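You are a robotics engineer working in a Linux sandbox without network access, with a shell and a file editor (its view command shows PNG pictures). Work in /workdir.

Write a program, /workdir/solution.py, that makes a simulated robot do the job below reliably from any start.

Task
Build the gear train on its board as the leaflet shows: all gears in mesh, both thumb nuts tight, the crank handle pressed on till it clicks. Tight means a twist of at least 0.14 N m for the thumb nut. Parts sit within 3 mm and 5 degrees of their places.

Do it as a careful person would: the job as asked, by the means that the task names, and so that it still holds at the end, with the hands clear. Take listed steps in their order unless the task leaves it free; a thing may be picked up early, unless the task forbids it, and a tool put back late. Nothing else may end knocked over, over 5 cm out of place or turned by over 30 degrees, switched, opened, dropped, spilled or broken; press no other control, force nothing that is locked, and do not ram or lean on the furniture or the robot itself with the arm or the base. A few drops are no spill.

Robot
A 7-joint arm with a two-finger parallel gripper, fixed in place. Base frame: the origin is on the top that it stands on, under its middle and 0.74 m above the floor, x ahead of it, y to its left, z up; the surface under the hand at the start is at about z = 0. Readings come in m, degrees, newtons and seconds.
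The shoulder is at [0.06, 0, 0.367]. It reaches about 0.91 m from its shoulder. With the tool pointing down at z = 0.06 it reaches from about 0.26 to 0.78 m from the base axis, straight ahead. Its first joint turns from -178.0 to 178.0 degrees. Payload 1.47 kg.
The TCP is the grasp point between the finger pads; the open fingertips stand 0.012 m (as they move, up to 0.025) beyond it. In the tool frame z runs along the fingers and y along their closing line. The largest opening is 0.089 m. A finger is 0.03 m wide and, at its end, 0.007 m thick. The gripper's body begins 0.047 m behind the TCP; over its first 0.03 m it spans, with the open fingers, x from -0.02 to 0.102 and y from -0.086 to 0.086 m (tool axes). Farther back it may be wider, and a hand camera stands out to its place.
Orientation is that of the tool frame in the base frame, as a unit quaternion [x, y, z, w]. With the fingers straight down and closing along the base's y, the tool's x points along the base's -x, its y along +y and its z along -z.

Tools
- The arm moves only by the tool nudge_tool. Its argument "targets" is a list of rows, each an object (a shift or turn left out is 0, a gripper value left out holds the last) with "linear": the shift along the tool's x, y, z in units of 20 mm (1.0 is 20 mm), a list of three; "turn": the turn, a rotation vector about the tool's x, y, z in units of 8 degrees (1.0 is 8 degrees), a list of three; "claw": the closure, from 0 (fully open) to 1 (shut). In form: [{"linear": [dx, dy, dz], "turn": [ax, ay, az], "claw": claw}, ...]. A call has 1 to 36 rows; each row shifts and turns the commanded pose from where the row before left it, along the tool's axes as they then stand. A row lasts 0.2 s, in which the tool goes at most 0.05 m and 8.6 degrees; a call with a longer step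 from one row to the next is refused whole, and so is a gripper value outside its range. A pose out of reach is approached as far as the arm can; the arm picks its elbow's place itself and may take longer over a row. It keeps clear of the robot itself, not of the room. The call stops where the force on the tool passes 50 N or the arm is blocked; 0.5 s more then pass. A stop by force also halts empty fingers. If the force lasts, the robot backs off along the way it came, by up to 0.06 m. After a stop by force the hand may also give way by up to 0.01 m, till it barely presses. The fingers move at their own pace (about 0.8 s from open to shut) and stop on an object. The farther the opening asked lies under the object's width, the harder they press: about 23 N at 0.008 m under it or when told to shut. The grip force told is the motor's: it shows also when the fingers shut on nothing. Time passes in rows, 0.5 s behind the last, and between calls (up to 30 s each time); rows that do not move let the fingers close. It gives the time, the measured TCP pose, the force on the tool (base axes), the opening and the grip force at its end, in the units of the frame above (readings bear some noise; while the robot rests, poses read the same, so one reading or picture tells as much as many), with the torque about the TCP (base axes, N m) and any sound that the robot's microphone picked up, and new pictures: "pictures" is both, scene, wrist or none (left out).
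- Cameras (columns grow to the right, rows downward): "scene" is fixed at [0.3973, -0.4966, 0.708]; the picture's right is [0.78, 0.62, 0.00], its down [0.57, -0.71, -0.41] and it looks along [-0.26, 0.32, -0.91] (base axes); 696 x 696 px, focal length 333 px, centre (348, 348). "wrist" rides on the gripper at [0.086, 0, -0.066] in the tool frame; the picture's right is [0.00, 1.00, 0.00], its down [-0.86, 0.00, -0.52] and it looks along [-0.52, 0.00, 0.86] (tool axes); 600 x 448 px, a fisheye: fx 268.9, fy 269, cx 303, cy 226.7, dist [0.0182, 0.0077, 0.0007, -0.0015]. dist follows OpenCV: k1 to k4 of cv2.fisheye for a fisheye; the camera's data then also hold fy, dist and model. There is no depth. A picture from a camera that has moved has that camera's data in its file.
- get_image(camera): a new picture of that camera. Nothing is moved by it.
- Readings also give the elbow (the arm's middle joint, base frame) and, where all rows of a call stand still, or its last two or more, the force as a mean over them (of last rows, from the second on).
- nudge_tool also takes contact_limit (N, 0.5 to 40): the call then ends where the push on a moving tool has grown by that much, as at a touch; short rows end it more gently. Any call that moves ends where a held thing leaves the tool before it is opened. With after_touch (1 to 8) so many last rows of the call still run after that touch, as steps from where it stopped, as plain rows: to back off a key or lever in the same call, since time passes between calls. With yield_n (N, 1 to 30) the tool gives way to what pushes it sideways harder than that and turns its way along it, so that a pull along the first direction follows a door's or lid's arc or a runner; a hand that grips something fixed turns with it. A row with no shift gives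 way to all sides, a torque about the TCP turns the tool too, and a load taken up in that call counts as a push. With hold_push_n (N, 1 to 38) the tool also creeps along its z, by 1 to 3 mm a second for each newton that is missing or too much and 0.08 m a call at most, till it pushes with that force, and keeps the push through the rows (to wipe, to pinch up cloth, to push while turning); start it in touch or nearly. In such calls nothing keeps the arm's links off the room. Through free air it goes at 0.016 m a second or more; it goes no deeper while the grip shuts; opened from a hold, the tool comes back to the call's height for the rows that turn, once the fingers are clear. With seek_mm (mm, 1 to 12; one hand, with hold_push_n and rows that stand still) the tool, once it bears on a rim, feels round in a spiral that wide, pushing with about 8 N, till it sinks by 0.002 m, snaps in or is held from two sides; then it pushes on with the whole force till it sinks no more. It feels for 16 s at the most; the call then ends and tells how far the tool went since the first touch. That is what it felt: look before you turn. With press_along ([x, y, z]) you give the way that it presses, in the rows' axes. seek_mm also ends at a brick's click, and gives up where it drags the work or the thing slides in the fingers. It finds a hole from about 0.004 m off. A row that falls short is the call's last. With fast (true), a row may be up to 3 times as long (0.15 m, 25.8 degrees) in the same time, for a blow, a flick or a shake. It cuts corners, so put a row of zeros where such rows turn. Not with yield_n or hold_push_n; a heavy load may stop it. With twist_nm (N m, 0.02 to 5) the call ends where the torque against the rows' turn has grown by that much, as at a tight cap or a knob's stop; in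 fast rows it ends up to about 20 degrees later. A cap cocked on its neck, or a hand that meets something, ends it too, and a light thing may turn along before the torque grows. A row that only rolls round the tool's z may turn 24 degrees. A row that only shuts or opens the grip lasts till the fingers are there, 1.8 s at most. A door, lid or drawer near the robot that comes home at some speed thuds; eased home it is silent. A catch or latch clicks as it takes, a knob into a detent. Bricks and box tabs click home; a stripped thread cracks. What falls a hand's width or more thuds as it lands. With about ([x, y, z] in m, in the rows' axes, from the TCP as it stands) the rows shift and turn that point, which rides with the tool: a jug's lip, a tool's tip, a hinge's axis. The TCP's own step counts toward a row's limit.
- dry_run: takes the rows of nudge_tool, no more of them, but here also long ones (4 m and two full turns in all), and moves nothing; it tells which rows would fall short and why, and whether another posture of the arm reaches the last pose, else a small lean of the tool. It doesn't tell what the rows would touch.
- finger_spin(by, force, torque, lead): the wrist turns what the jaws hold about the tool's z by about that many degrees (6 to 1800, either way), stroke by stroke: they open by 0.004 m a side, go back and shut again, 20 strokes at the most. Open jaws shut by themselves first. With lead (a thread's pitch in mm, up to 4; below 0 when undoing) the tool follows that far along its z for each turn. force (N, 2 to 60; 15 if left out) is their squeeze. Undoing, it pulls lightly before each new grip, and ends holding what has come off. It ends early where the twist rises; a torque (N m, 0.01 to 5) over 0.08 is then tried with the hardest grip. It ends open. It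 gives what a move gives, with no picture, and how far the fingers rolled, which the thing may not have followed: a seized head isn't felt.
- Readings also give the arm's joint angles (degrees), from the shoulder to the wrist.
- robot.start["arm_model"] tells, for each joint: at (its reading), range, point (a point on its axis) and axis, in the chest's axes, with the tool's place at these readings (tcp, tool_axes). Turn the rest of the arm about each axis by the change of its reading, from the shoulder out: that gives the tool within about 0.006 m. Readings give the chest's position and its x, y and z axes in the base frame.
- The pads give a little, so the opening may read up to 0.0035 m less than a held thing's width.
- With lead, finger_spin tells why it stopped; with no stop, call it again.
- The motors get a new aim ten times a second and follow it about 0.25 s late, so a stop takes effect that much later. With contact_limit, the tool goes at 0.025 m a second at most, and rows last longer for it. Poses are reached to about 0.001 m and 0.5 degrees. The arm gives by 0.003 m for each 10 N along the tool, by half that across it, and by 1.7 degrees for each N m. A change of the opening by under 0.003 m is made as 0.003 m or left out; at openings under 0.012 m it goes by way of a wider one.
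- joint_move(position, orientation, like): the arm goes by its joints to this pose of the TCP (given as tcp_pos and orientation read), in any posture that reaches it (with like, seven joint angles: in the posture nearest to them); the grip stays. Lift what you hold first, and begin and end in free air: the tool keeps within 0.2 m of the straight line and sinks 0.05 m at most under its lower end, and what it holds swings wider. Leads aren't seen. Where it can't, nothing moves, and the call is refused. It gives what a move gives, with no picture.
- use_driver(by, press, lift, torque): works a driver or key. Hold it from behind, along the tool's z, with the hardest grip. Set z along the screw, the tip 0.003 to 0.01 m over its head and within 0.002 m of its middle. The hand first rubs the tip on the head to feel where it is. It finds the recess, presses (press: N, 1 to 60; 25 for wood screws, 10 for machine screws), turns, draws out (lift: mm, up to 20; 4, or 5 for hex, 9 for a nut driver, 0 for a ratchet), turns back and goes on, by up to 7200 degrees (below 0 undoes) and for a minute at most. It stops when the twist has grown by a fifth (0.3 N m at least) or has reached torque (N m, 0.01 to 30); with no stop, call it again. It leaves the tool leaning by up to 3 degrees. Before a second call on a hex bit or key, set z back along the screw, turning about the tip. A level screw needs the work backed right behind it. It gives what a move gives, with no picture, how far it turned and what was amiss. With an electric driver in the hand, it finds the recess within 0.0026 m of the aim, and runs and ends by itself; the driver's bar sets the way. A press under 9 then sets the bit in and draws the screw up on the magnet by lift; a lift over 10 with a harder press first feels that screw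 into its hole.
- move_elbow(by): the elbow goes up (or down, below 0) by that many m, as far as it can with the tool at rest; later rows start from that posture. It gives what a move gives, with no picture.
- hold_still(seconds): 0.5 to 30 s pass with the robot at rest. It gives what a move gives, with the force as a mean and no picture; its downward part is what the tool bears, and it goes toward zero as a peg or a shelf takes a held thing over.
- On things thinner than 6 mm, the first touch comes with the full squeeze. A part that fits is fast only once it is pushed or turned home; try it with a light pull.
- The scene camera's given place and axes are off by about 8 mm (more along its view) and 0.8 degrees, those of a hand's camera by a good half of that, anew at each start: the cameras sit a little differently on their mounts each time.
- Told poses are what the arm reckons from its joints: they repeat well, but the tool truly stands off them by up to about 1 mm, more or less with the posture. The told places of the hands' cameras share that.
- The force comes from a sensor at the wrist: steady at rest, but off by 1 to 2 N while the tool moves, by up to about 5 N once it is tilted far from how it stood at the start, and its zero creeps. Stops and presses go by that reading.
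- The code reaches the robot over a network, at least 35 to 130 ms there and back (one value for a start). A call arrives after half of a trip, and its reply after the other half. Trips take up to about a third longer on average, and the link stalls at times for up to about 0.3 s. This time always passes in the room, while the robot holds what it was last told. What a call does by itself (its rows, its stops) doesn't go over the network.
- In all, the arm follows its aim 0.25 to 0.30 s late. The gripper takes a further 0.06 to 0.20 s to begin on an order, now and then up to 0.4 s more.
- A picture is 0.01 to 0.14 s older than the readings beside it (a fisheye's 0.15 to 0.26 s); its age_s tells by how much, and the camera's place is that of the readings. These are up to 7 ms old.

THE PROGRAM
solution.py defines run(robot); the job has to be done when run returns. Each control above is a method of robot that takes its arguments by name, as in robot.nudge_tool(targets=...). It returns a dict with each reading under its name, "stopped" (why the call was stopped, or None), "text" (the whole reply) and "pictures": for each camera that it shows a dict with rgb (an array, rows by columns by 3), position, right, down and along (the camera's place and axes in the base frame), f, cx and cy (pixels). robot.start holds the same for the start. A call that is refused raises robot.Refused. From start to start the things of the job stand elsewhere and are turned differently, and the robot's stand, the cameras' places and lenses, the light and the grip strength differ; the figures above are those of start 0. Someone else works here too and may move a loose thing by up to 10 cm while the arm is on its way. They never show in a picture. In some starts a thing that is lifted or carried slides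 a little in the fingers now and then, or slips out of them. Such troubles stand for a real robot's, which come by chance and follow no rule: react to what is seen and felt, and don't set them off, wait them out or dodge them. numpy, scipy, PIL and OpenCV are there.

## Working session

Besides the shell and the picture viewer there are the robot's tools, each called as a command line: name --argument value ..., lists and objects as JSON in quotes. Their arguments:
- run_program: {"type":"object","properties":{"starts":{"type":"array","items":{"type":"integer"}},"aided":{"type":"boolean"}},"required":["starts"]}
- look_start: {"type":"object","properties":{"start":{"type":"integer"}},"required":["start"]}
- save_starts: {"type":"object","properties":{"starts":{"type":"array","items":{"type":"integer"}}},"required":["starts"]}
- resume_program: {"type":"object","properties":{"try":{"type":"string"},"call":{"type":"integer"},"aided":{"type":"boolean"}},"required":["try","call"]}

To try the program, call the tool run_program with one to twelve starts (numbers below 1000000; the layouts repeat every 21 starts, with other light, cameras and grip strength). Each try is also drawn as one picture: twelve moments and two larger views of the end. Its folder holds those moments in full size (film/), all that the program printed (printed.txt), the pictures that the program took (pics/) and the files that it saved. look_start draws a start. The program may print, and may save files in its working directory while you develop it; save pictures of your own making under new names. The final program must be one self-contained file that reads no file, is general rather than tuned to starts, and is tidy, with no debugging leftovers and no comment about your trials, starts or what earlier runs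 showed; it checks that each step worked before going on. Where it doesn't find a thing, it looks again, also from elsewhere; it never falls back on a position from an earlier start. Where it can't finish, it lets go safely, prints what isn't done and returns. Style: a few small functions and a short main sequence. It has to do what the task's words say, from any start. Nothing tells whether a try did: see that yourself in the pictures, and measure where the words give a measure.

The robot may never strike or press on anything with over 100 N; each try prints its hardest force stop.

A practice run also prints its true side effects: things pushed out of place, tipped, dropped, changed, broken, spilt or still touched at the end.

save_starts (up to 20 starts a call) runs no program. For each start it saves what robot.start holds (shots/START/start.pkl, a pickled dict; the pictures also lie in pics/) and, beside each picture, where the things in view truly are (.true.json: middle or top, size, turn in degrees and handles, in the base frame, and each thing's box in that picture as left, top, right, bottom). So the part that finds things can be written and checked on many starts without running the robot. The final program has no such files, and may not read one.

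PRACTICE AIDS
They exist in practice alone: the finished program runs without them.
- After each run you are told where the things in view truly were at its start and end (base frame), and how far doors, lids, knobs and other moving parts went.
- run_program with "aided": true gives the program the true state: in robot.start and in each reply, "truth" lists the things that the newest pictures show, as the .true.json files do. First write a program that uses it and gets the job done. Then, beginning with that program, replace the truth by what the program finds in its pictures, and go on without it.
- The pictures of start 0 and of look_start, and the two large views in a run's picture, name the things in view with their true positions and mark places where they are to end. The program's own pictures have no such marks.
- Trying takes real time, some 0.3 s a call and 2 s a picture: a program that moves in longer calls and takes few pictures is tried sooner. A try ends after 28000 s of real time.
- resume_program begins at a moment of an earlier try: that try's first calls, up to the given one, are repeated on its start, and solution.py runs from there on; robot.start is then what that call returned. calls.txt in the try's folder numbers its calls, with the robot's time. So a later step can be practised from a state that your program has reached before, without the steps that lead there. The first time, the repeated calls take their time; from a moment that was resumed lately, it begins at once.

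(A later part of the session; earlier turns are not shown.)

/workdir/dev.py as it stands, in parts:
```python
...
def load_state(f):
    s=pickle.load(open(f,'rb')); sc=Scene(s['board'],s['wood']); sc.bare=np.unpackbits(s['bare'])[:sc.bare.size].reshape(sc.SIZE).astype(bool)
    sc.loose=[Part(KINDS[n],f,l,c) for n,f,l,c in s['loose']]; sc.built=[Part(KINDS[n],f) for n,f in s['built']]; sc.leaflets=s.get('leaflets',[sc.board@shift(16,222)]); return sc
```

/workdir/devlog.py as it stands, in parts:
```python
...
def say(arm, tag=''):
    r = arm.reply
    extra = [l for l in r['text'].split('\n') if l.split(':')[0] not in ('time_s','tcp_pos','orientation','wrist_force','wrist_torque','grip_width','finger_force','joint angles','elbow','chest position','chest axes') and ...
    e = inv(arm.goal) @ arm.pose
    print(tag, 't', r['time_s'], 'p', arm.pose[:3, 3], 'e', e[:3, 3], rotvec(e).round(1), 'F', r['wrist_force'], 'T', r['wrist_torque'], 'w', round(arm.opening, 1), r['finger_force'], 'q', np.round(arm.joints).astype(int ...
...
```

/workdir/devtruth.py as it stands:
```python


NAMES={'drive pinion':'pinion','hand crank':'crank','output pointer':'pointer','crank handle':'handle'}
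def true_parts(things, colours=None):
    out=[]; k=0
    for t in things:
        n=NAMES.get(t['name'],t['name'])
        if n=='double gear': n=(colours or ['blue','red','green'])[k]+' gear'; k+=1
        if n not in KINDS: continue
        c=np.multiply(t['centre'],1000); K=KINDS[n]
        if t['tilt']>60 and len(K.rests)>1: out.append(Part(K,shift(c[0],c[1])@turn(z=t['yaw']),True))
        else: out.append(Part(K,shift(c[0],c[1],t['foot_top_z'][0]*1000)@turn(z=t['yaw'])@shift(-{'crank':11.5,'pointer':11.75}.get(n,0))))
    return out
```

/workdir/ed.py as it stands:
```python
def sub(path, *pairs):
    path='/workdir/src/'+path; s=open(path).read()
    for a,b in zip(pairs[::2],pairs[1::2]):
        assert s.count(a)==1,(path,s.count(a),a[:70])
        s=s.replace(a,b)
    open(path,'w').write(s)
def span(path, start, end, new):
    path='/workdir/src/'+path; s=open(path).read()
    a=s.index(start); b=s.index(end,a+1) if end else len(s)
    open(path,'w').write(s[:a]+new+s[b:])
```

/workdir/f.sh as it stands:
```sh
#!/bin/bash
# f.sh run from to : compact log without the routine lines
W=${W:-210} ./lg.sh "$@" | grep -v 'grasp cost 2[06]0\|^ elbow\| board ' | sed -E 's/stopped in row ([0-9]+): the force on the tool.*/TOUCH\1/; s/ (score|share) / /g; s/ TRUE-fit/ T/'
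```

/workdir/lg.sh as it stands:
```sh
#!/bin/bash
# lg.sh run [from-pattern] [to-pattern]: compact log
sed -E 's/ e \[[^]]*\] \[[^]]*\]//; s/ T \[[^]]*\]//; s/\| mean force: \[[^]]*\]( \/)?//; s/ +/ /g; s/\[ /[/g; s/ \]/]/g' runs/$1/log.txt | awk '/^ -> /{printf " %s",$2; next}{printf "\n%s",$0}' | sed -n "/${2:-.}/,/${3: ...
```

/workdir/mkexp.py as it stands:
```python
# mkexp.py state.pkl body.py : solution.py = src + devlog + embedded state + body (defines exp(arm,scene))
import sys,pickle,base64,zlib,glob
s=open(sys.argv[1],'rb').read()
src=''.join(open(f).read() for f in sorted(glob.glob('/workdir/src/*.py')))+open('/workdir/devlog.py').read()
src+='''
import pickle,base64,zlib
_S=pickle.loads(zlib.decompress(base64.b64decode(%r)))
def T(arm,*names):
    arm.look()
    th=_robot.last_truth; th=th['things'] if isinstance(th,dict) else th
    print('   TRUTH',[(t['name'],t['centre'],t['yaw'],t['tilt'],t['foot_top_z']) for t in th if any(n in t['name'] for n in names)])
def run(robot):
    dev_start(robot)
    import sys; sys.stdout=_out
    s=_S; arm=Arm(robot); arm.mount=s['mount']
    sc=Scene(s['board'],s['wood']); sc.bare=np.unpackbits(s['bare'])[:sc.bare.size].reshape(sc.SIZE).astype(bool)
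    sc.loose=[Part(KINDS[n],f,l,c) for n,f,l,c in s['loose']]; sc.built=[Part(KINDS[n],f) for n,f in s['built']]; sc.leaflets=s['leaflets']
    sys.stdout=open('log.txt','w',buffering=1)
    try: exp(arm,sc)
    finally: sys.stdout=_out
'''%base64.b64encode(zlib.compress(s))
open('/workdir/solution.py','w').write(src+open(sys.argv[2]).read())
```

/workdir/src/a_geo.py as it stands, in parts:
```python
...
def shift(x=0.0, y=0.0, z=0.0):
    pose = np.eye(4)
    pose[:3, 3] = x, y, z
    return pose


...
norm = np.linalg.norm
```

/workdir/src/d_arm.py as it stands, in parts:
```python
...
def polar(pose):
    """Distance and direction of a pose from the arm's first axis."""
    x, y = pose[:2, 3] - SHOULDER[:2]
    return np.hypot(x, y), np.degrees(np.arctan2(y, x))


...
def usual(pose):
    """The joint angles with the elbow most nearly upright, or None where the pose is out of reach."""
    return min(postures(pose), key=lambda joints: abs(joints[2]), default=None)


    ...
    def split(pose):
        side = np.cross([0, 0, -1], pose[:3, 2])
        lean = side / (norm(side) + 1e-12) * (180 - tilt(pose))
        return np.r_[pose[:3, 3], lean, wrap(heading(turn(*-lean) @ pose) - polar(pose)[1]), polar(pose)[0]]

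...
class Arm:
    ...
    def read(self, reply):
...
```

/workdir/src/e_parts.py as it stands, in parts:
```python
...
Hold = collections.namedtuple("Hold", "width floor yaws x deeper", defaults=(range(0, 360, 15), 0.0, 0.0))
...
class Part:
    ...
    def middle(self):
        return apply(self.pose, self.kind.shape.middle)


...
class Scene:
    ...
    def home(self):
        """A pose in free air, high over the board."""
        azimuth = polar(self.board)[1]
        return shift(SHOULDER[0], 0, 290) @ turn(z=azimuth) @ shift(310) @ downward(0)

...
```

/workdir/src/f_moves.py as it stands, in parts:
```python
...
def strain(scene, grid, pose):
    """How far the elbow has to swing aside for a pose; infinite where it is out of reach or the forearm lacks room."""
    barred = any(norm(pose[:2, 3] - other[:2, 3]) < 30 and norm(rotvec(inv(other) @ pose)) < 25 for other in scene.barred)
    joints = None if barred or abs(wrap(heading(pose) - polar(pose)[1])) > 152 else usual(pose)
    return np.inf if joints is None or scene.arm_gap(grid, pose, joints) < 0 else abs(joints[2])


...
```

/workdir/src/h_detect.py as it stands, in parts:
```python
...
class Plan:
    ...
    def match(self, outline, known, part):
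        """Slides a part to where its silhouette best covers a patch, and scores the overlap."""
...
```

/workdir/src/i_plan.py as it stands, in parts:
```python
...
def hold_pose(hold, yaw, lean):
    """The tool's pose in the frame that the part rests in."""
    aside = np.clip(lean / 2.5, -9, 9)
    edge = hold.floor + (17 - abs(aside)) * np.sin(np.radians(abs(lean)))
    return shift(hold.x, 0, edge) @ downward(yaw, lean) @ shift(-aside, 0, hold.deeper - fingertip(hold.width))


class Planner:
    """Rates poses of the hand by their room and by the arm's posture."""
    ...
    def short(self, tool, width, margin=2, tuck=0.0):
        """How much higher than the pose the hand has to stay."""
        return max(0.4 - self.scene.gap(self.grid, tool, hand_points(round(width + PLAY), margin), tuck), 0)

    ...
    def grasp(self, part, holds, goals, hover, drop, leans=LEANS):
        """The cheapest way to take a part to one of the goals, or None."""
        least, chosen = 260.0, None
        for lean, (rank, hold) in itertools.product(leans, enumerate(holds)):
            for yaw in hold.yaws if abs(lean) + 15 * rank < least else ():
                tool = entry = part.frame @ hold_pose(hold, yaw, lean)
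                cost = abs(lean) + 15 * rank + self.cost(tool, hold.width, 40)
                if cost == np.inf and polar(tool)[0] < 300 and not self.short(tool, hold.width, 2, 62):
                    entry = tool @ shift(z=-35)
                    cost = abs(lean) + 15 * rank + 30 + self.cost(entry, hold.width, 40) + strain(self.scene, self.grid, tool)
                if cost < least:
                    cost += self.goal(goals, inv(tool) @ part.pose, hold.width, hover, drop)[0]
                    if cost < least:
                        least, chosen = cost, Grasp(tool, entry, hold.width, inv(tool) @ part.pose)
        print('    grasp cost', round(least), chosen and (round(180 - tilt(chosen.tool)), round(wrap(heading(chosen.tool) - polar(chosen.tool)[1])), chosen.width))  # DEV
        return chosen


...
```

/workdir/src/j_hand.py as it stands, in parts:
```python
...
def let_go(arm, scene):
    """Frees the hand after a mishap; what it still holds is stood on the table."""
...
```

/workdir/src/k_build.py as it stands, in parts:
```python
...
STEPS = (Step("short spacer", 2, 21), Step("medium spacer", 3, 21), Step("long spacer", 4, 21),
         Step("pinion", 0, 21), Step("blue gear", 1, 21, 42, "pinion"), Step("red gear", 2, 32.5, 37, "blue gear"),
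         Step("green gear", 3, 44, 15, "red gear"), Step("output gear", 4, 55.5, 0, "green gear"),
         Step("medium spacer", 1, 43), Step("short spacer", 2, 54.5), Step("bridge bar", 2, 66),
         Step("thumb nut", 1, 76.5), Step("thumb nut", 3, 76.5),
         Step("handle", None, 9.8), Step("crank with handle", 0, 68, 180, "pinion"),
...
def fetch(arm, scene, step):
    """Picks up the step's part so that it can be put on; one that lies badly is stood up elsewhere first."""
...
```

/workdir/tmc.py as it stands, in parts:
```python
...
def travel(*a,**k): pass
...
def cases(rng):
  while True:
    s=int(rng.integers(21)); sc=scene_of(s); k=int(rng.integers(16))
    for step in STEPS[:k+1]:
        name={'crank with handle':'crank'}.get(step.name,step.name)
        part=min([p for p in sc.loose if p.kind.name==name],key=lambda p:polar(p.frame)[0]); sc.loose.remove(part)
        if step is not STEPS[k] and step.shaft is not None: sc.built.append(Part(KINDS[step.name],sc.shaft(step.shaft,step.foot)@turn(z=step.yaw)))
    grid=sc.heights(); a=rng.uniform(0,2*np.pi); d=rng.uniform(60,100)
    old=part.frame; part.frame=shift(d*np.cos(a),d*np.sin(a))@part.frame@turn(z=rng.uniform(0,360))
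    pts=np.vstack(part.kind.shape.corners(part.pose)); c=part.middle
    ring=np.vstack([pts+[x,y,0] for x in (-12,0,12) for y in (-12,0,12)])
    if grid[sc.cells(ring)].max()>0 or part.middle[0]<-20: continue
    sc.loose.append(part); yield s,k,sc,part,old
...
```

run_program --starts '[69,71,75,79,81,82,83,70]' --aided true

```text
start 69: the program ran to its end; ended at 1547 s after 857 calls; force stops 0; side effects: none; picture: runs/032_start69/film.png
truly, at the start (base frame, m): drive pinion middle [0.373, 0.119, 0.029], turned -161.0 degrees; double gear middle [0.464, 0.278, 0.011], turned 116.0 degrees; double gear middle [0.17, 0.12, 0.011], turned -37.0 degrees; double gear middle [0.205, 0.289, 0.011], turned -55.0 degrees; output gear middle [0.406, 0.012, 0.012], turned 172.0 degrees; short spacer middle [0.383, -0.462, 0.006], turned 128.0 degrees; short spacer middle [0.39, -0.358, 0.006], turned -112.0 degrees; medium spacer middle [0.166, -0.103, 0.012], turned -110.0 degrees; medium spacer middle [0.139, -0.169, 0.012], turned -147.0 degrees; long spacer middle [0.364, -0.212, 0.017], turned -153.0 degrees; bridge bar middle [0.4, -0.289, 0.005], turned 24.0 degrees; hand crank middle [0.418, -0.098, 0.011], turned 164.0 degrees; output pointer middle [0.436, -0.182, 0.005], turned -97.0 degrees; thumb nut middle [0.395, -0.532, 0.007], turned -39.0 degrees; thumb nut middle [0.211, -0.444, 0.007], turned 113.0 degrees; crank handle middle [0.285, -0.383, 0.009], turned -68.0 degrees
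truly, at the end (base frame, m): drive pinion middle [0.26, -0.045, 0.05], turned 147.0 degrees; double gear middle [0.26, -0.097, 0.032], turned 14.0 degrees; double gear middle [0.26, -0.15, 0.043], turned -114.0 degrees; double gear middle [0.26, -0.202, 0.055], turned 166.0 degrees; output gear middle [0.26, -0.255, 0.067], turned 150.0 degrees; medium spacer middle [0.26, -0.097, 0.055], turned 158.0 degrees; bridge bar middle [0.26, -0.15, 0.071], turned -90.0 degrees; hand crank middle [0.26, -0.033, 0.079], turned 89.0 degrees; output pointer middle [0.26, -0.267, 0.073], turned -90.0 degrees; thumb nut middle [0.26, -0.203, 0.084], turned -20.0 degrees; thumb nut middle [0.26, -0.097, 0.084], turned 157.0 degrees; crank handle middle [0.26, -0.016, 0.091], turned -58.0 degrees; gear train leaflet middle [0.579, -0.15, 0.133], turned -90.0 degrees
built 15 | Setback: something is in the way of the medium spacer | Setback: the red gear is not in the fingers | Setback: the handle is not in the fingers

start 71: the program ran to its end; ended at 1307 s after 711 calls; force stops 0; side effects: none; picture: runs/032_start71/film.png
truly, at the start (base frame, m): drive pinion middle [0.354, 0.119, 0.029], turned -178.0 degrees; double gear middle [0.459, 0.275, 0.011], turned 9.0 degrees; double gear middle [0.234, 0.057, 0.011], turned -40.0 degrees; double gear middle [0.167, 0.228, 0.011], turned 103.0 degrees; output gear middle [0.395, 0.016, 0.012], turned -7.0 degrees; short spacer middle [0.216, -0.471, 0.006], turned -119.0 degrees; short spacer middle [0.445, -0.203, 0.006], turned -150.0 degrees; medium spacer middle [0.167, -0.218, 0.012], turned 174.0 degrees; medium spacer middle [0.27, -0.462, 0.012], turned 158.0 degrees; long spacer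 middle [0.126, -0.274, 0.017], turned -19.0 degrees; bridge bar middle [0.375, -0.235, 0.005], turned -60.0 degrees; hand crank middle [0.465, -0.566, 0.011], turned 86.0 degrees; output pointer middle [0.131, -0.618, 0.005], turned -131.0 degrees; thumb nut middle [0.428, -0.333, 0.007], turned -91.0 degrees; thumb nut middle [0.271, -0.625, 0.007], turned -67.0 degrees; crank handle middle [0.382, -0.446, 0.009], turned 83.0 degrees
truly, at the end (base frame, m): drive pinion middle [0.26, -0.094, 0.05], turned 148.0 degrees; double gear middle [0.26, -0.147, 0.032], turned -107.0 degrees; double gear middle [0.26, -0.2, 0.043], turned -113.0 degrees; double gear middle [0.26, -0.253, 0.055], turned -15.0 degrees; output gear middle [0.26, -0.305, 0.067], turned -29.0 degrees; medium spacer middle [0.26, -0.147, 0.055], turned 158.0 degrees; bridge bar middle [0.26, -0.2, 0.071], turned -90.0 degrees; hand crank middle [0.26, -0.082, 0.079], turned 88.0 degrees; output pointer middle [0.261, -0.317, 0.073], turned -89.0 degrees; thumb nut middle [0.26, -0.147, 0.084], turned -22.0 degrees; thumb nut middle [0.26, -0.253, 0.084], turned -21.0 degrees; crank handle middle [0.261, -0.065, 0.09], turned 102.0 degrees; gear train leaflet middle [0.579, -0.199, 0.133], turned -89.0 degrees
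built 15 |

start 75: the program ran to its end; ended at 1383 s after 751 calls; force stops 0; side effects: none; picture: runs/032_start75/film.png
truly, at the start (base frame, m): drive pinion middle [0.111, -0.311, 0.029], turned 13.0 degrees; double gear middle [0.391, 0.303, 0.011], turned 151.0 degrees; double gear middle [0.183, 0.062, 0.011], turned -45.0 degrees; double gear middle [0.25, 0.265, 0.011], turned -116.0 degrees; output gear middle [0.404, 0.078, 0.012], turned 102.0 degrees; short spacer middle [0.212, -0.573, 0.006], turned -2.0 degrees; short spacer middle [0.272, -0.453, 0.006], turned 41.0 degrees; medium spacer middle [0.429, -0.673, 0.012], turned -31.0 degrees; medium spacer middle [0.159, -0.303, 0.012], turned -172.0 degrees; long spacer middle [0.559, -0.418, 0.017], turned -120.0 degrees; bridge bar middle [0.393, -0.111, 0.005], turned -10.0 degrees; hand crank middle [0.337, -0.524, 0.011], turned -57.0 degrees; output pointer middle [0.338, -0.716, 0.005], turned 16.0 degrees; thumb nut middle [0.199, -0.466, 0.007], turned 51.0 degrees; thumb nut middle [0.031, -0.507, 0.007], turned 158.0 degrees; crank handle middle [0.52, -0.473, 0.009], turned -99.0 degrees
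truly, at the end (base frame, m): drive pinion middle [0.26, -0.095, 0.05], turned 92.0 degrees; double gear middle [0.26, -0.147, 0.032], turned 72.0 degrees; double gear middle [0.26, -0.2, 0.043], turned -113.0 degrees; double gear middle [0.26, -0.252, 0.055], turned 105.0 degrees; output gear middle [0.26, -0.305, 0.067], turned 30.0 degrees; medium spacer middle [0.26, -0.147, 0.055], turned -45.0 degrees; bridge bar middle [0.26, -0.2, 0.071], turned -90.0 degrees; hand crank middle [0.259, -0.082, 0.079], turned 92.0 degrees; output pointer middle [0.26, -0.317, 0.073], turned -90.0 degrees; thumb nut middle [0.26, -0.147, 0.084], turned 97.0 degrees; thumb nut middle [0.26, -0.253, 0.084], turned -142.0 degrees; crank handle middle [0.259, -0.065, 0.09], turned -55.0 degrees; gear train leaflet middle [0.575, -0.167, 0.133], turned -91.0 degrees
built 15 | Setback: the short spacer is no longer where it was

start 79: the program ran to its end; ended at 930 s after 524 calls; force stops 0; side effects: none; picture: runs/032_start79/film.png
truly, at the start (base frame, m): drive pinion middle [0.345, -0.371, 0.029], turned -53.0 degrees; double gear middle [0.465, 0.29, 0.011], turned -71.0 degrees; double gear middle [0.311, 0.182, 0.011], turned 160.0 degrees; double gear middle [0.275, 0.308, 0.011], turned -68.0 degrees; output gear middle [0.387, 0.019, 0.012], turned 28.0 degrees; short spacer middle [0.382, -0.501, 0.006], turned -27.0 degrees; short spacer middle [0.201, -0.564, 0.006], turned -103.0 degrees; medium spacer middle [0.328, -0.456, 0.012], turned -107.0 degrees; medium spacer middle [0.26, -0.601, 0.012], turned -25.0 degrees; long spacer middle [0.273, -0.437, 0.017], turned 139.0 degrees; bridge bar middle [0.396, -0.168, 0.005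], turned 39.0 degrees; hand crank middle [0.257, -0.377, 0.011], turned 92.0 degrees; output pointer middle [0.203, -0.507, 0.005], turned 71.0 degrees; thumb nut middle [0.15, -0.193, 0.007], turned 180.0 degrees; thumb nut middle [0.529, -0.426, 0.007], turned 103.0 degrees; crank handle middle [0.153, -0.447, 0.009], turned -130.0 degrees
truly, at the end (base frame, m): drive pinion middle [0.26, -0.044, 0.05], turned -31.0 degrees; double gear middle [0.26, -0.097, 0.032], turned -167.0 degrees; double gear middle [0.26, -0.15, 0.043], turned 67.0 degrees; double gear middle [0.26, -0.202, 0.055], turned 165.0 degrees; output gear middle [0.26, -0.255, 0.068], turned -30.0 degrees; medium spacer middle [0.26, -0.097, 0.055], turned 34.0 degrees; bridge bar middle [0.26, -0.15, 0.071], turned -90.0 degrees; hand crank middle [0.257, -0.377, 0.011], turned 92.0 degrees; output pointer middle [0.203, -0.507, 0.005], turned 71.0 degrees; thumb nut middle [0.142, -0.095, 0.007], turned -166.0 degrees; thumb nut middle [0.26, -0.097, 0.084], turned 160.0 degrees; crank handle middle [0.153, -0.447, 0.009], turned -130.0 degrees; gear train leaflet middle [0.579, -0.15, 0.133], turned -90.0 degrees
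built 12 | Setback: the thumb nut is no longer where it was | Setback: the thumb nut cannot be grasped where it is | Setback: the thumb nut cannot be grasped where it is | Setback: the thumb nut cannot be grasped where it is | Setback: the thumb nut cannot be grasped where it is | Setback: the thumb nut cannot be grasped where it is | Setback: the thumb nut cannot be grasped where it is | Setback: the thumb nut cannot be grasped where it is | Setback: the thumb nut cannot be grasped where it is | Not done: thumb nut, handle, crank with handle, pointer

start 81: the program ran to its end; ended at 1416 s after 783 calls; force stops 0; side effects: none; picture: runs/032_start81/film.png
truly, at the start (base frame, m): drive pinion middle [0.573, -0.055, 0.029], turned 100.0 degrees; double gear middle [0.085, 0.4, 0.011], turned -19.0 degrees; double gear middle [0.19, 0.142, 0.011], turned -9.0 degrees; double gear middle [0.27, 0.272, 0.011], turned 118.0 degrees; output gear middle [0.469, 0.045, 0.012], turned -27.0 degrees; short spacer middle [0.712, -0.252, 0.006], turned 4.0 degrees; short spacer middle [0.422, -0.261, 0.006], turned -59.0 degrees; medium spacer middle [0.592, -0.194, 0.012], turned 179.0 degrees; medium spacer middle [0.352, -0.305, 0.012], turned 98.0 degrees; long spacer middle [0.615, -0.263, 0.017], turned -176.0 degrees; bridge bar middle [0.318, -0.078, 0.005], turned -35.0 degrees; hand crank middle [0.732, -0.185, 0.011], turned -90.0 degrees; output pointer middle [0.762, -0.334, 0.005], turned -81.0 degrees; thumb nut middle [0.64, -0.317, 0.007], turned -179.0 degrees; thumb nut middle [0.656, -0.425, 0.007], turned 172.0 degrees; crank handle middle [0.371, -0.158, 0.009], turned -120.0 degrees
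truly, at the end (base frame, m): drive pinion middle [0.321, 0.046, 0.05], turned 138.0 degrees; double gear middle [0.359, 0.009, 0.032], turned -123.0 degrees; double gear middle [0.396, -0.028, 0.043], turned -69.0 degrees; double gear middle [0.433, -0.066, 0.055], turned 31.0 degrees; output gear middle [0.471, -0.103, 0.067], turned -46.0 degrees; medium spacer middle [0.359, 0.009, 0.055], turned -166.0 degrees; bridge bar middle [0.396, -0.028, 0.071], turned -45.0 degrees; hand crank middle [0.312, 0.054, 0.079], turned 138.0 degrees; output pointer middle [0.479, -0.111, 0.073], turned -46.0 degrees; thumb nut middle [0.359, 0.009, 0.084], turned -155.0 degrees; thumb nut middle [0.433, -0.066, 0.084], turned -159.0 degrees; crank handle middle [0.3, 0.066, 0.09], turned -118.0 degrees; gear train leaflet middle [0.601, 0.173, 0.133], turned -48.0 degrees
built 15 | Setback: something is in the way of the bridge bar | Setback: something is in the way of the bridge bar

start 82: the program ran to its end; ended at 1300 s after 697 calls; force stops 0; side effects: none; picture: runs/032_start82/film.png
truly, at the start (base frame, m): drive pinion middle [0.367, -0.183, 0.029], turned -150.0 degrees; double gear middle [0.451, 0.145, 0.011], turned 178.0 degrees; double gear middle [0.2, 0.022, 0.011], turned -26.0 degrees; double gear middle [0.235, 0.216, 0.011], turned -37.0 degrees; output gear middle [0.332, 0.048, 0.012], turned -169.0 degrees; short spacer middle [0.38, -0.467, 0.006], turned -30.0 degrees; short spacer middle [0.319, -0.373, 0.006], turned 47.0 degrees; medium spacer middle [0.37, -0.311, 0.012], turned 107.0 degrees; medium spacer middle [0.32, -0.692, 0.012], turned -86.0 degrees; long spacer middle [0.202, -0.772, 0.017],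 turned -128.0 degrees; bridge bar middle [0.283, -0.492, 0.005], turned -117.0 degrees; hand crank middle [0.397, -0.615, 0.011], turned 24.0 degrees; output pointer middle [0.106, -0.677, 0.005], turned 163.0 degrees; thumb nut middle [0.207, -0.517, 0.007], turned -115.0 degrees; thumb nut middle [0.126, -0.457, 0.007], turned -164.0 degrees; crank handle middle [0.165, -0.569, 0.009], turned -111.0 degrees
truly, at the end (base frame, m): drive pinion middle [0.21, -0.145, 0.05], turned -92.0 degrees; double gear middle [0.21, -0.197, 0.032], turned 73.0 degrees; double gear middle [0.21, -0.25, 0.043], turned -113.0 degrees; double gear middle [0.21, -0.303, 0.055], turned -135.0 degrees; output gear middle [0.21, -0.355, 0.067], turned 90.0 degrees; bridge bar middle [0.21, -0.25, 0.071], turned -90.0 degrees; hand crank middle [0.21, -0.133, 0.079], turned 88.0 degrees; output pointer middle [0.21, -0.367, 0.073], turned -90.0 degrees; thumb nut middle [0.21, -0.303, 0.084], turned -143.0 degrees; thumb nut middle [0.21, -0.197, 0.084], turned -84.0 degrees; crank handle middle [0.211, -0.115, 0.09], turned -168.0 degrees; gear train leaflet middle [0.513, -0.214, 0.133], turned -92.0 degrees
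built 15 |

start 83: the program ran to its end; ended at 1361 s after 732 calls; force stops 0; side effects: none; picture: runs/032_start83/film.png
truly, at the start (base frame, m): drive pinion middle [0.47, 0.096, 0.029], turned 14.0 degrees; double gear middle [0.18, 0.513, 0.011], turned 109.0 degrees; double gear middle [0.02, 0.285, 0.011], turned 4.0 degrees; double gear middle [0.017, 0.508, 0.011], turned 136.0 degrees; output gear middle [0.151, 0.331, 0.012], turned -52.0 degrees; short spacer middle [0.499, -0.071, 0.006], turned -82.0 degrees; short spacer middle [0.226, -0.034, 0.006], turned -39.0 degrees; medium spacer middle [0.412, -0.172, 0.012], turned 158.0 degrees; medium spacer middle [0.391, -0.212, 0.012], turned -144.0 degrees; long spacer middle [0.422, -0.049, 0.017], turned -171.0 degrees; bridge bar middle [0.305, 0.255, 0.005], turned 98.0 degrees; hand crank middle [0.646, 0.026, 0.011], turned 171.0 degrees; output pointer middle [0.625, -0.172, 0.005], turned 14.0 degrees; thumb nut middle [0.582, -0.022, 0.007], turned 17.0 degrees; thumb nut middle [0.447, -0.003, 0.007], turned 65.0 degrees; crank handle middle [0.361, -0.133, 0.009], turned 104.0 degrees
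truly, at the end (base frame, m): drive pinion middle [0.18, 0.187, 0.05], turned 13.0 degrees; double gear middle [0.217, 0.15, 0.032], turned -1.0 degrees; double gear middle [0.254, 0.113, 0.043], turned -68.0 degrees; double gear middle [0.292, 0.076, 0.055], turned 90.0 degrees; output gear middle [0.329, 0.039, 0.067], turned -105.0 degrees; medium spacer middle [0.218, 0.151, 0.055], turned -82.0 degrees; bridge bar middle [0.254, 0.113, 0.071], turned -45.0 degrees; hand crank middle [0.171, 0.196, 0.079], turned 135.0 degrees; output pointer middle [0.337, 0.03, 0.073], turned -45.0 degrees; thumb nut middle [0.292, 0.076, 0.084], turned 24.0 degrees; thumb nut middle [0.217, 0.15, 0.084], turned 83.0 degrees; crank handle middle [0.16, 0.207, 0.091], turned 124.0 degrees; gear train leaflet middle [0.502, 0.312, 0.133], turned -45.0 degrees
built 15 | Setback: the short spacer is no longer where it was | Setback: the handle is not in the fingers

start 70: the program ran to its end; ended at 1454 s after 808 calls; force stops 0; side effects: none; picture: runs/032_start70/film.png
truly, at the start (base frame, m): drive pinion middle [0.379, 0.289, 0.029], turned 168.0 degrees; double gear middle [0.478, 0.708, 0.011], turned -32.0 degrees; double gear middle [0.173, 0.549, 0.011], turned -26.0 degrees; double gear middle [0.187, 0.71, 0.011], turned 37.0 degrees; output gear middle [0.417, 0.553, 0.012], turned -104.0 degrees; short spacer middle [0.26, -0.042, 0.006], turned 127.0 degrees; short spacer middle [0.442, 0.057, 0.006], turned 56.0 degrees; medium spacer middle [0.322, 0.067, 0.012], turned -120.0 degrees; medium spacer middle [0.373, 0.12, 0.012], turned 3.0 degrees; long spacer middle [0.429, -0.166, 0.017], turned -83.0 degrees; bridge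 bar middle [0.049, 0.273, 0.005], turned 22.0 degrees; hand crank middle [0.413, -0.099, 0.011], turned 109.0 degrees; output pointer middle [0.378, 0.222, 0.005], turned 130.0 degrees; thumb nut middle [0.207, 0.038, 0.007], turned -76.0 degrees; thumb nut middle [0.264, -0.165, 0.007], turned 106.0 degrees; crank handle middle [0.419, 0.154, 0.009], turned 144.0 degrees
truly, at the end (base frame, m): drive pinion middle [0.26, 0.406, 0.05], turned -150.0 degrees; double gear middle [0.26, 0.353, 0.032], turned 13.0 degrees; double gear middle [0.26, 0.3, 0.043], turned -52.0 degrees; double gear middle [0.26, 0.247, 0.055], turned 44.0 degrees; output gear middle [0.26, 0.195, 0.067], turned -150.0 degrees; medium spacer middle [0.26, 0.353, 0.055], turned 49.0 degrees; bridge bar middle [0.26, 0.3, 0.071], turned 90.0 degrees; hand crank middle [0.26, 0.418, 0.08], turned 90.0 degrees; output pointer middle [0.26, 0.183, 0.073], turned -90.0 degrees; thumb nut middle [0.26, 0.247, 0.084], turned -81.0 degrees; thumb nut middle [0.26, 0.353, 0.084], turned -141.0 degrees; crank handle middle [0.26, 0.435, 0.09], turned 165.0 degrees; gear train leaflet middle [0.579, 0.3, 0.133], turned -90.0 degrees
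built 15 | Setback: the pointer does not go onto its shaft
```

```bash
cd /workdir; cat > moves.py <<'EOF'
import glob,re,sys,numpy as np
tot=0;nm=0
for f in sorted(glob.glob('runs/0[1-9]*/log.txt')):
    L=open(f).read().split('\n'); last={}; pend=None; tot+=len(L)>300
    for l in L:
        m=re.match(r'\s+located (.*?) (\d|True|False) score .*?\[(.*?)\]',l)
        if m:
            p=np.array(m.group(3).split(),float)[:2]
            if pend and pend[0]==m.group(1):
                print(f.split('/')[1],pend[0],pend[1].round(),'->',p.round(),'d',np.linalg.norm(p-pend[1]).round(),'r',np.linalg.norm(p).round()); pend=None
            last[m.group(1)]=p
        m=re.match(r'Setback: the (.*) is no longer',l)
        if m and m.group(1) in last: pend=(m.group(1),last[m.group(1)])
print(tot)
EOF
python moves.py; W=250 ./f.sh 032_start79 'STEP thumb nut 3 0' 'STEP thumb nut 3 2' | sed 's/would fall short: //; s/the arm would meet the robot.s body/BODY/; s/ reaches the last pose//; s/ degrees//g' | head -40
```

```text
025_start25 short spacer [ 281. -398.] -> [ 194. -530.] d 158.0 r 564.0
030_start42 short spacer [ 418. -233.] -> [ 330. -346.] d 142.0 r 478.0
030_start44 thumb nut [ 559. -588.] -> [ 621. -566.] d 66.0 r 841.0
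030_start45 handle [ 420. -655.] -> [ 445. -740.] d 89.0 r 864.0
030_start49 short spacer [260. -41.] -> [442.  58.] d 207.0 r 446.0
030_start51 short spacer [ 421. -367.] -> [ 388. -532.] d 168.0 r 658.0
030_start56 crank [  79. -139.] -> [ -11. -163.] d 93.0 r 163.0
032_start75 short spacer [ 273. -453.] -> [ 213. -573.] d 134.0 r 611.0
032_start79 thumb nut [ 150. -194.] -> [ 529. -427.] d 445.0 r 680.0
032_start83 short spacer [226. -34.] -> [498. -72.] d 275.0 r 503.0
27
STEP thumb nut 3 0 t 881.2
 located thumb nut 0 0.65 0.87 [142.46 -96.19 6.99] 12.995460927704128 x_064_near
Setback: the thumb nut cannot be grasped where it is
 t 891.5 p [176.3 -135.6 122.4] F [0.7, -0.2, 0.2] w 88.7 0.2 q [-37, -8, -13, 165, -2, 48, 2] 
STEP thumb nut 3 1 t 891.5
 located thumb nut 0 0.63 0.79 [142.61 -96.06 6.99] 12.795879958865587 x_065_near
Setback: the thumb nut cannot be grasped where it is
 t 896.5 p [175.9 -135.1 122.4] F [0.5, -0.4, 0.0] w 88.7 0.1 q [-37, -8, -13, 166, -3, 48, 2] 
STEP thumb nut 3 2 t 896.5
```

```bash
cd /workdir; cat > t2.py <<'EOF'
exec(open('/workdir/dev.py').read())
sc=load_state('runs/032_start79/state_0891.pkl'); p=[p for p in sc.loose if 'nut' in p.kind.name][0]; print(p.middle, polar(p.frame))
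pl=Planner(sc)
print('     '+''.join('%-9d'%y for y in range(0,360,90)))
for lean in range(-75,55,5):
    row=''
    for yaw in range(0,360,10):
        t=shift(*p.frame[:3,3])@hold_pose(Hold(27,2.5),yaw,lean)
        s=pl.short(t,27,2,70)>0; u=usual(t) is None; f=not u and strain(sc,pl.grid,t)==np.inf
        row+= '#' if s and u else 's' if s else 'u' if u else 'f' if f else 'O' if pl.short(t,27)==0 else 'T'
    print('%4d'%lean,row)
EOF
python t2.py; ls runs/032_start79/x_06*
```

```text
[142.46 -96.19   6.99] (np.float64(126.69255585403386), np.float64(-49.39548234059291))
     0        90       180      270      
 -75 ssssssssssssssssssssssssssssssssssss
 -70 ssssssssssssssssssssssssssssssssssss
 -65 sssssssTTTssssssssssssssssssssssssss
 -60 ssssssssTTssssssssssssssssssssssssss
 -55 ssssssssTTssssssssssssssssssssssssss
 -50 sssssssssTfsssssssssssssssssssssssss
 -45 ssssssssssssssssssssssssssssssssssss
 -40 ssssssssssssssssssssssssssssssssssss
 -35 sssssssssssssssssssssssssssssss#ssss
 -30 sssssssssssssssssssssssssssss#####ss
 -25 ssssssssssssssssssssssssssss#######s
 -20 sssssssssssssssssssssssssss#########
 -15 sssssssssssssssssssssssssss#########
 -10 ssssssssssssssssssssssssssss#######s
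  -5 ssssssssssssssssssssssssssssssssssss
   0 ssssssssssssssssssssssssssssssssssss
   5 ssssssssssssssssssssssssssssssssssss
  10 ssssssssss#######sssssssssssssssssss
  15 sssssssss#########ssssssssssssssssss
  20 sssssssss#########ssssssssssssssssss
  25 ssssssssss#######sssssssssssssssssss
  30 sssssssssss#####ssssssssssssssssssss
  35 sssssssssssss#ssssssssssssssssssssss
  40 ssssssssssssssssssssssssssssssssssss
  45 ssssssssssssssssssssssssssssssssssss
  50 ssssssssssssssssssssssssssssssssssss
runs/032_start79/x_060_near.json
runs/032_start79/x_060_near.png
runs/032_start79/x_061_held.json
runs/032_start79/x_061_held.png
runs/032_start79/x_062_seat.json
runs/032_start79/x_062_seat.png
runs/032_start79/x_063_s.json
runs/032_start79/x_063_s.png
runs/032_start79/x_064_near.json
runs/032_start79/x_064_near.png
runs/032_start79/x_065_near.json
runs/032_start79/x_065_near.png
runs/032_start79/x_066_near.json
runs/032_start79/x_066_near.png
runs/032_start79/x_067_near.json
runs/032_start79/x_067_near.png
runs/032_start79/x_068_near.json
runs/032_start79/x_068_near.png
runs/032_start79/x_069_near.json
runs/032_start79/x_069_near.png
```

View /workdir/runs/032_start79/x_064_near.png

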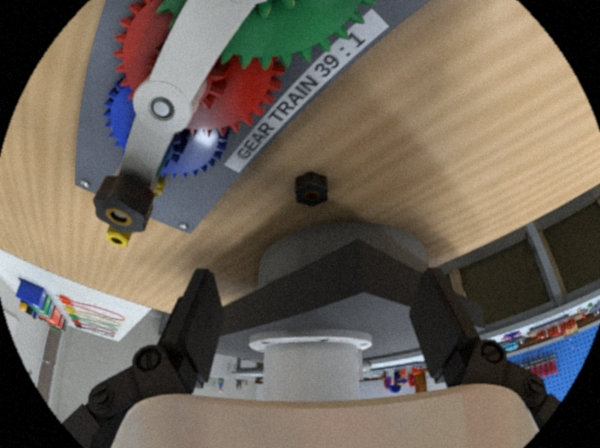

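```bash
cd /workdir; cat > e.py <<'EOF'
from ed import *
sub('i_plan.py','''                if cost == np.inf and polar(tool)[0] < 300 and not self.short(tool, hold.width, 2, 62):
                    entry = tool @ shift(z=-35)
                    cost = abs(lean) + 15 * rank + 30 + self.cost(entry, hold.width, 40) + strain(self.scene, self.grid, tool)
''','''                if cost == np.inf and polar(tool)[0] < 300 and not self.short(tool, hold.width, 2, 72):
                    entry = min((tool @ shift(z=-back) for back in (35, 55, 75)), key=lambda pose: self.cost(pose, hold.width, 40))
                    cost = abs(lean) + 15 * rank + 30 + self.cost(entry, hold.width, 40) + strain(self.scene, self.grid, tool)
''')
EOF
python e.py; grep " 891.5 s" runs/032_start79/calls.txt; cat > e11.py <<'EOF'
def exp(arm,scene):
    n=len(scene.built)
    try:
        fetch(arm,scene,STEPS[n]); let_go(arm,scene)
    except Trouble as e: print('Setback',e); say(arm); let_go(arm,scene)
    travel(arm, scene, scene.home(),89)
EOF
python mkexp.py runs/032_start79/state_0891.pkl e11.py
```

```text
501 891.5 s nudge_tool
```

resume_program --try "032_start79" --call 501 --aided true

```text
start 79: the program ran to its end; ended at 976 s after 46 calls; force stops 0; side effects: none; picture: runs/033_start79/film.png
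truly, at the start (base frame, m): drive pinion middle [0.345, -0.371, 0.029], turned -53.0 degrees; double gear middle [0.465, 0.29, 0.011], turned -71.0 degrees; double gear middle [0.311, 0.182, 0.011], turned 160.0 degrees; double gear middle [0.275, 0.308, 0.011], turned -68.0 degrees; output gear middle [0.387, 0.019, 0.012], turned 28.0 degrees; short spacer middle [0.382, -0.501, 0.006], turned -27.0 degrees; short spacer middle [0.201, -0.564, 0.006], turned -103.0 degrees; medium spacer middle [0.328, -0.456, 0.012], turned -107.0 degrees; medium spacer middle [0.26, -0.601, 0.012], turned -25.0 degrees; long spacer middle [0.273, -0.437, 0.017], turned 139.0 degrees; bridge bar middle [0.396, -0.168, 0.005], turned 39.0 degrees; hand crank middle [0.257, -0.377, 0.011], turned 92.0 degrees; output pointer middle [0.203, -0.507, 0.005], turned 71.0 degrees; thumb nut middle [0.15, -0.193, 0.007], turned 180.0 degrees; thumb nut middle [0.529, -0.426, 0.007], turned 103.0 degrees; crank handle middle [0.153, -0.447, 0.009], turned -130.0 degrees
truly, at the end (base frame, m): drive pinion middle [0.26, -0.044, 0.05], turned -31.0 degrees; double gear middle [0.26, -0.097, 0.032], turned -167.0 degrees; double gear middle [0.26, -0.15, 0.043], turned 67.0 degrees; double gear middle [0.26, -0.202, 0.055], turned 165.0 degrees; output gear middle [0.26, -0.255, 0.068], turned -30.0 degrees; medium spacer middle [0.26, -0.097, 0.055], turned 34.0 degrees; bridge bar middle [0.26, -0.15, 0.071], turned -90.0 degrees; hand crank middle [0.257, -0.377, 0.011], turned 92.0 degrees; output pointer middle [0.203, -0.507, 0.005], turned 71.0 degrees; thumb nut middle [0.399, -0.339, 0.007], turned 15.0 degrees; thumb nut middle [0.26, -0.097, 0.084], turned 160.0 degrees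; crank handle middle [0.153, -0.447, 0.009], turned -130.0 degrees; gear train leaflet middle [0.579, -0.15, 0.133], turned -90.0 degrees
```

```bash
cd /workdir; cat > g.sh <<'EOF'
#!/bin/bash
W=${W:-250} ./f.sh "$@" | sed 's/would fall short: //; s/the arm would meet the robot.s body/BODY/; s/ reaches the last pose//; s/ degrees//g; s/ about the base axes//; s/ it does with the tool turned by//'
EOF
chmod +x g.sh; ./g.sh 033_start79 | head -40
```

```text
 located thumb nut 0 0.62 0.87 [142.76 -96.3 6.99] 13.482059470434331 x_001_near
 grasp cost 146 (60, 129, 25.5)
 unwind [-36.8 -8.5 -13.2 165.7 -2.8 47.6 2.] False
 cannot row 14 (row 14: BODY; short by 0.006 m and 0.0; no clear posture from here; [2.0, 7.0, 13.0])
 grasp cost 148 (65, 129, 25.5)
 gripped t 917.6 p [136.6 -114.8 28.] F [1.8, -1.6, 1.4] w 26.0 27.8 q [-115, 47, 22, 141, -1, 59, -162] 
 lowered to -0.3, left 0.5 t 935.8 p [399.2 -320.2 28.2] F [-0.2, 1.6, 1.6] w 26.0 27.8 q [-134, -88, 120, 134, -42, -2, 152] | 
 located thumb nut 0 0.70 0.94 [398.81 -340.33 6.99] 30.542907112260416 x_002_near
 grasp cost 3 (0, 16, 25.5)
 unwind [-175.3 -89. 94. 109.2 -85.3 -83.3 120.] False
 gripped t 962.8 p [399.5 -340.1 27.3] F [0.2, 0.0, 0.2] w 26.0 28.3 q [-40, 37, -4, 124, 6, 20, -20] 
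 lowered to -0.3, left 0.3 t 970.4 p [399.7 -340. 27.3] F [0.1, 0.2, -0.4] w 26.0 28.1 q [-37, 37, -7, 124, 11, 20, -8] | 
```

```bash
cd /workdir; python - <<'EOF'
s=open('tmc.py').read()
s=s.replace("for x in (-12,0,12) for y in (-12,0,12)","for x in (-2,2) for y in (-2,2)").replace("or part.middle[0]<-20: continue","or part.middle[0]<-40 or polar(part.frame)[0]>830: continue")
s=s.replace("rng.uniform(60,100)","rng.uniform(50,100)")
open('tmc.py','w').write(s)
EOF
(timeout 550 python tmc.py 5 900 > v/mc1.txt &  timeout 550 python tmc.py 6 900 > v/mc2.txt; wait); cat v/mc1.txt v/mc2.txt
```

```text
574 0 bridge bar at [451. -34.] r 392 from [ 397. -105.] board [-114.  199.] leaf [-114.  -23.]
830 2 thumb nut at [ 650. -564.] r 816 from [ 558. -587.] board [263. 391.] leaf [252. 162.]
2 of 900 236s
52 16 thumb nut at [ 551. -378.] r 619 from [ 529. -426.] board [230. 289.] leaf [230.  67.]
1 of 900 234s
```

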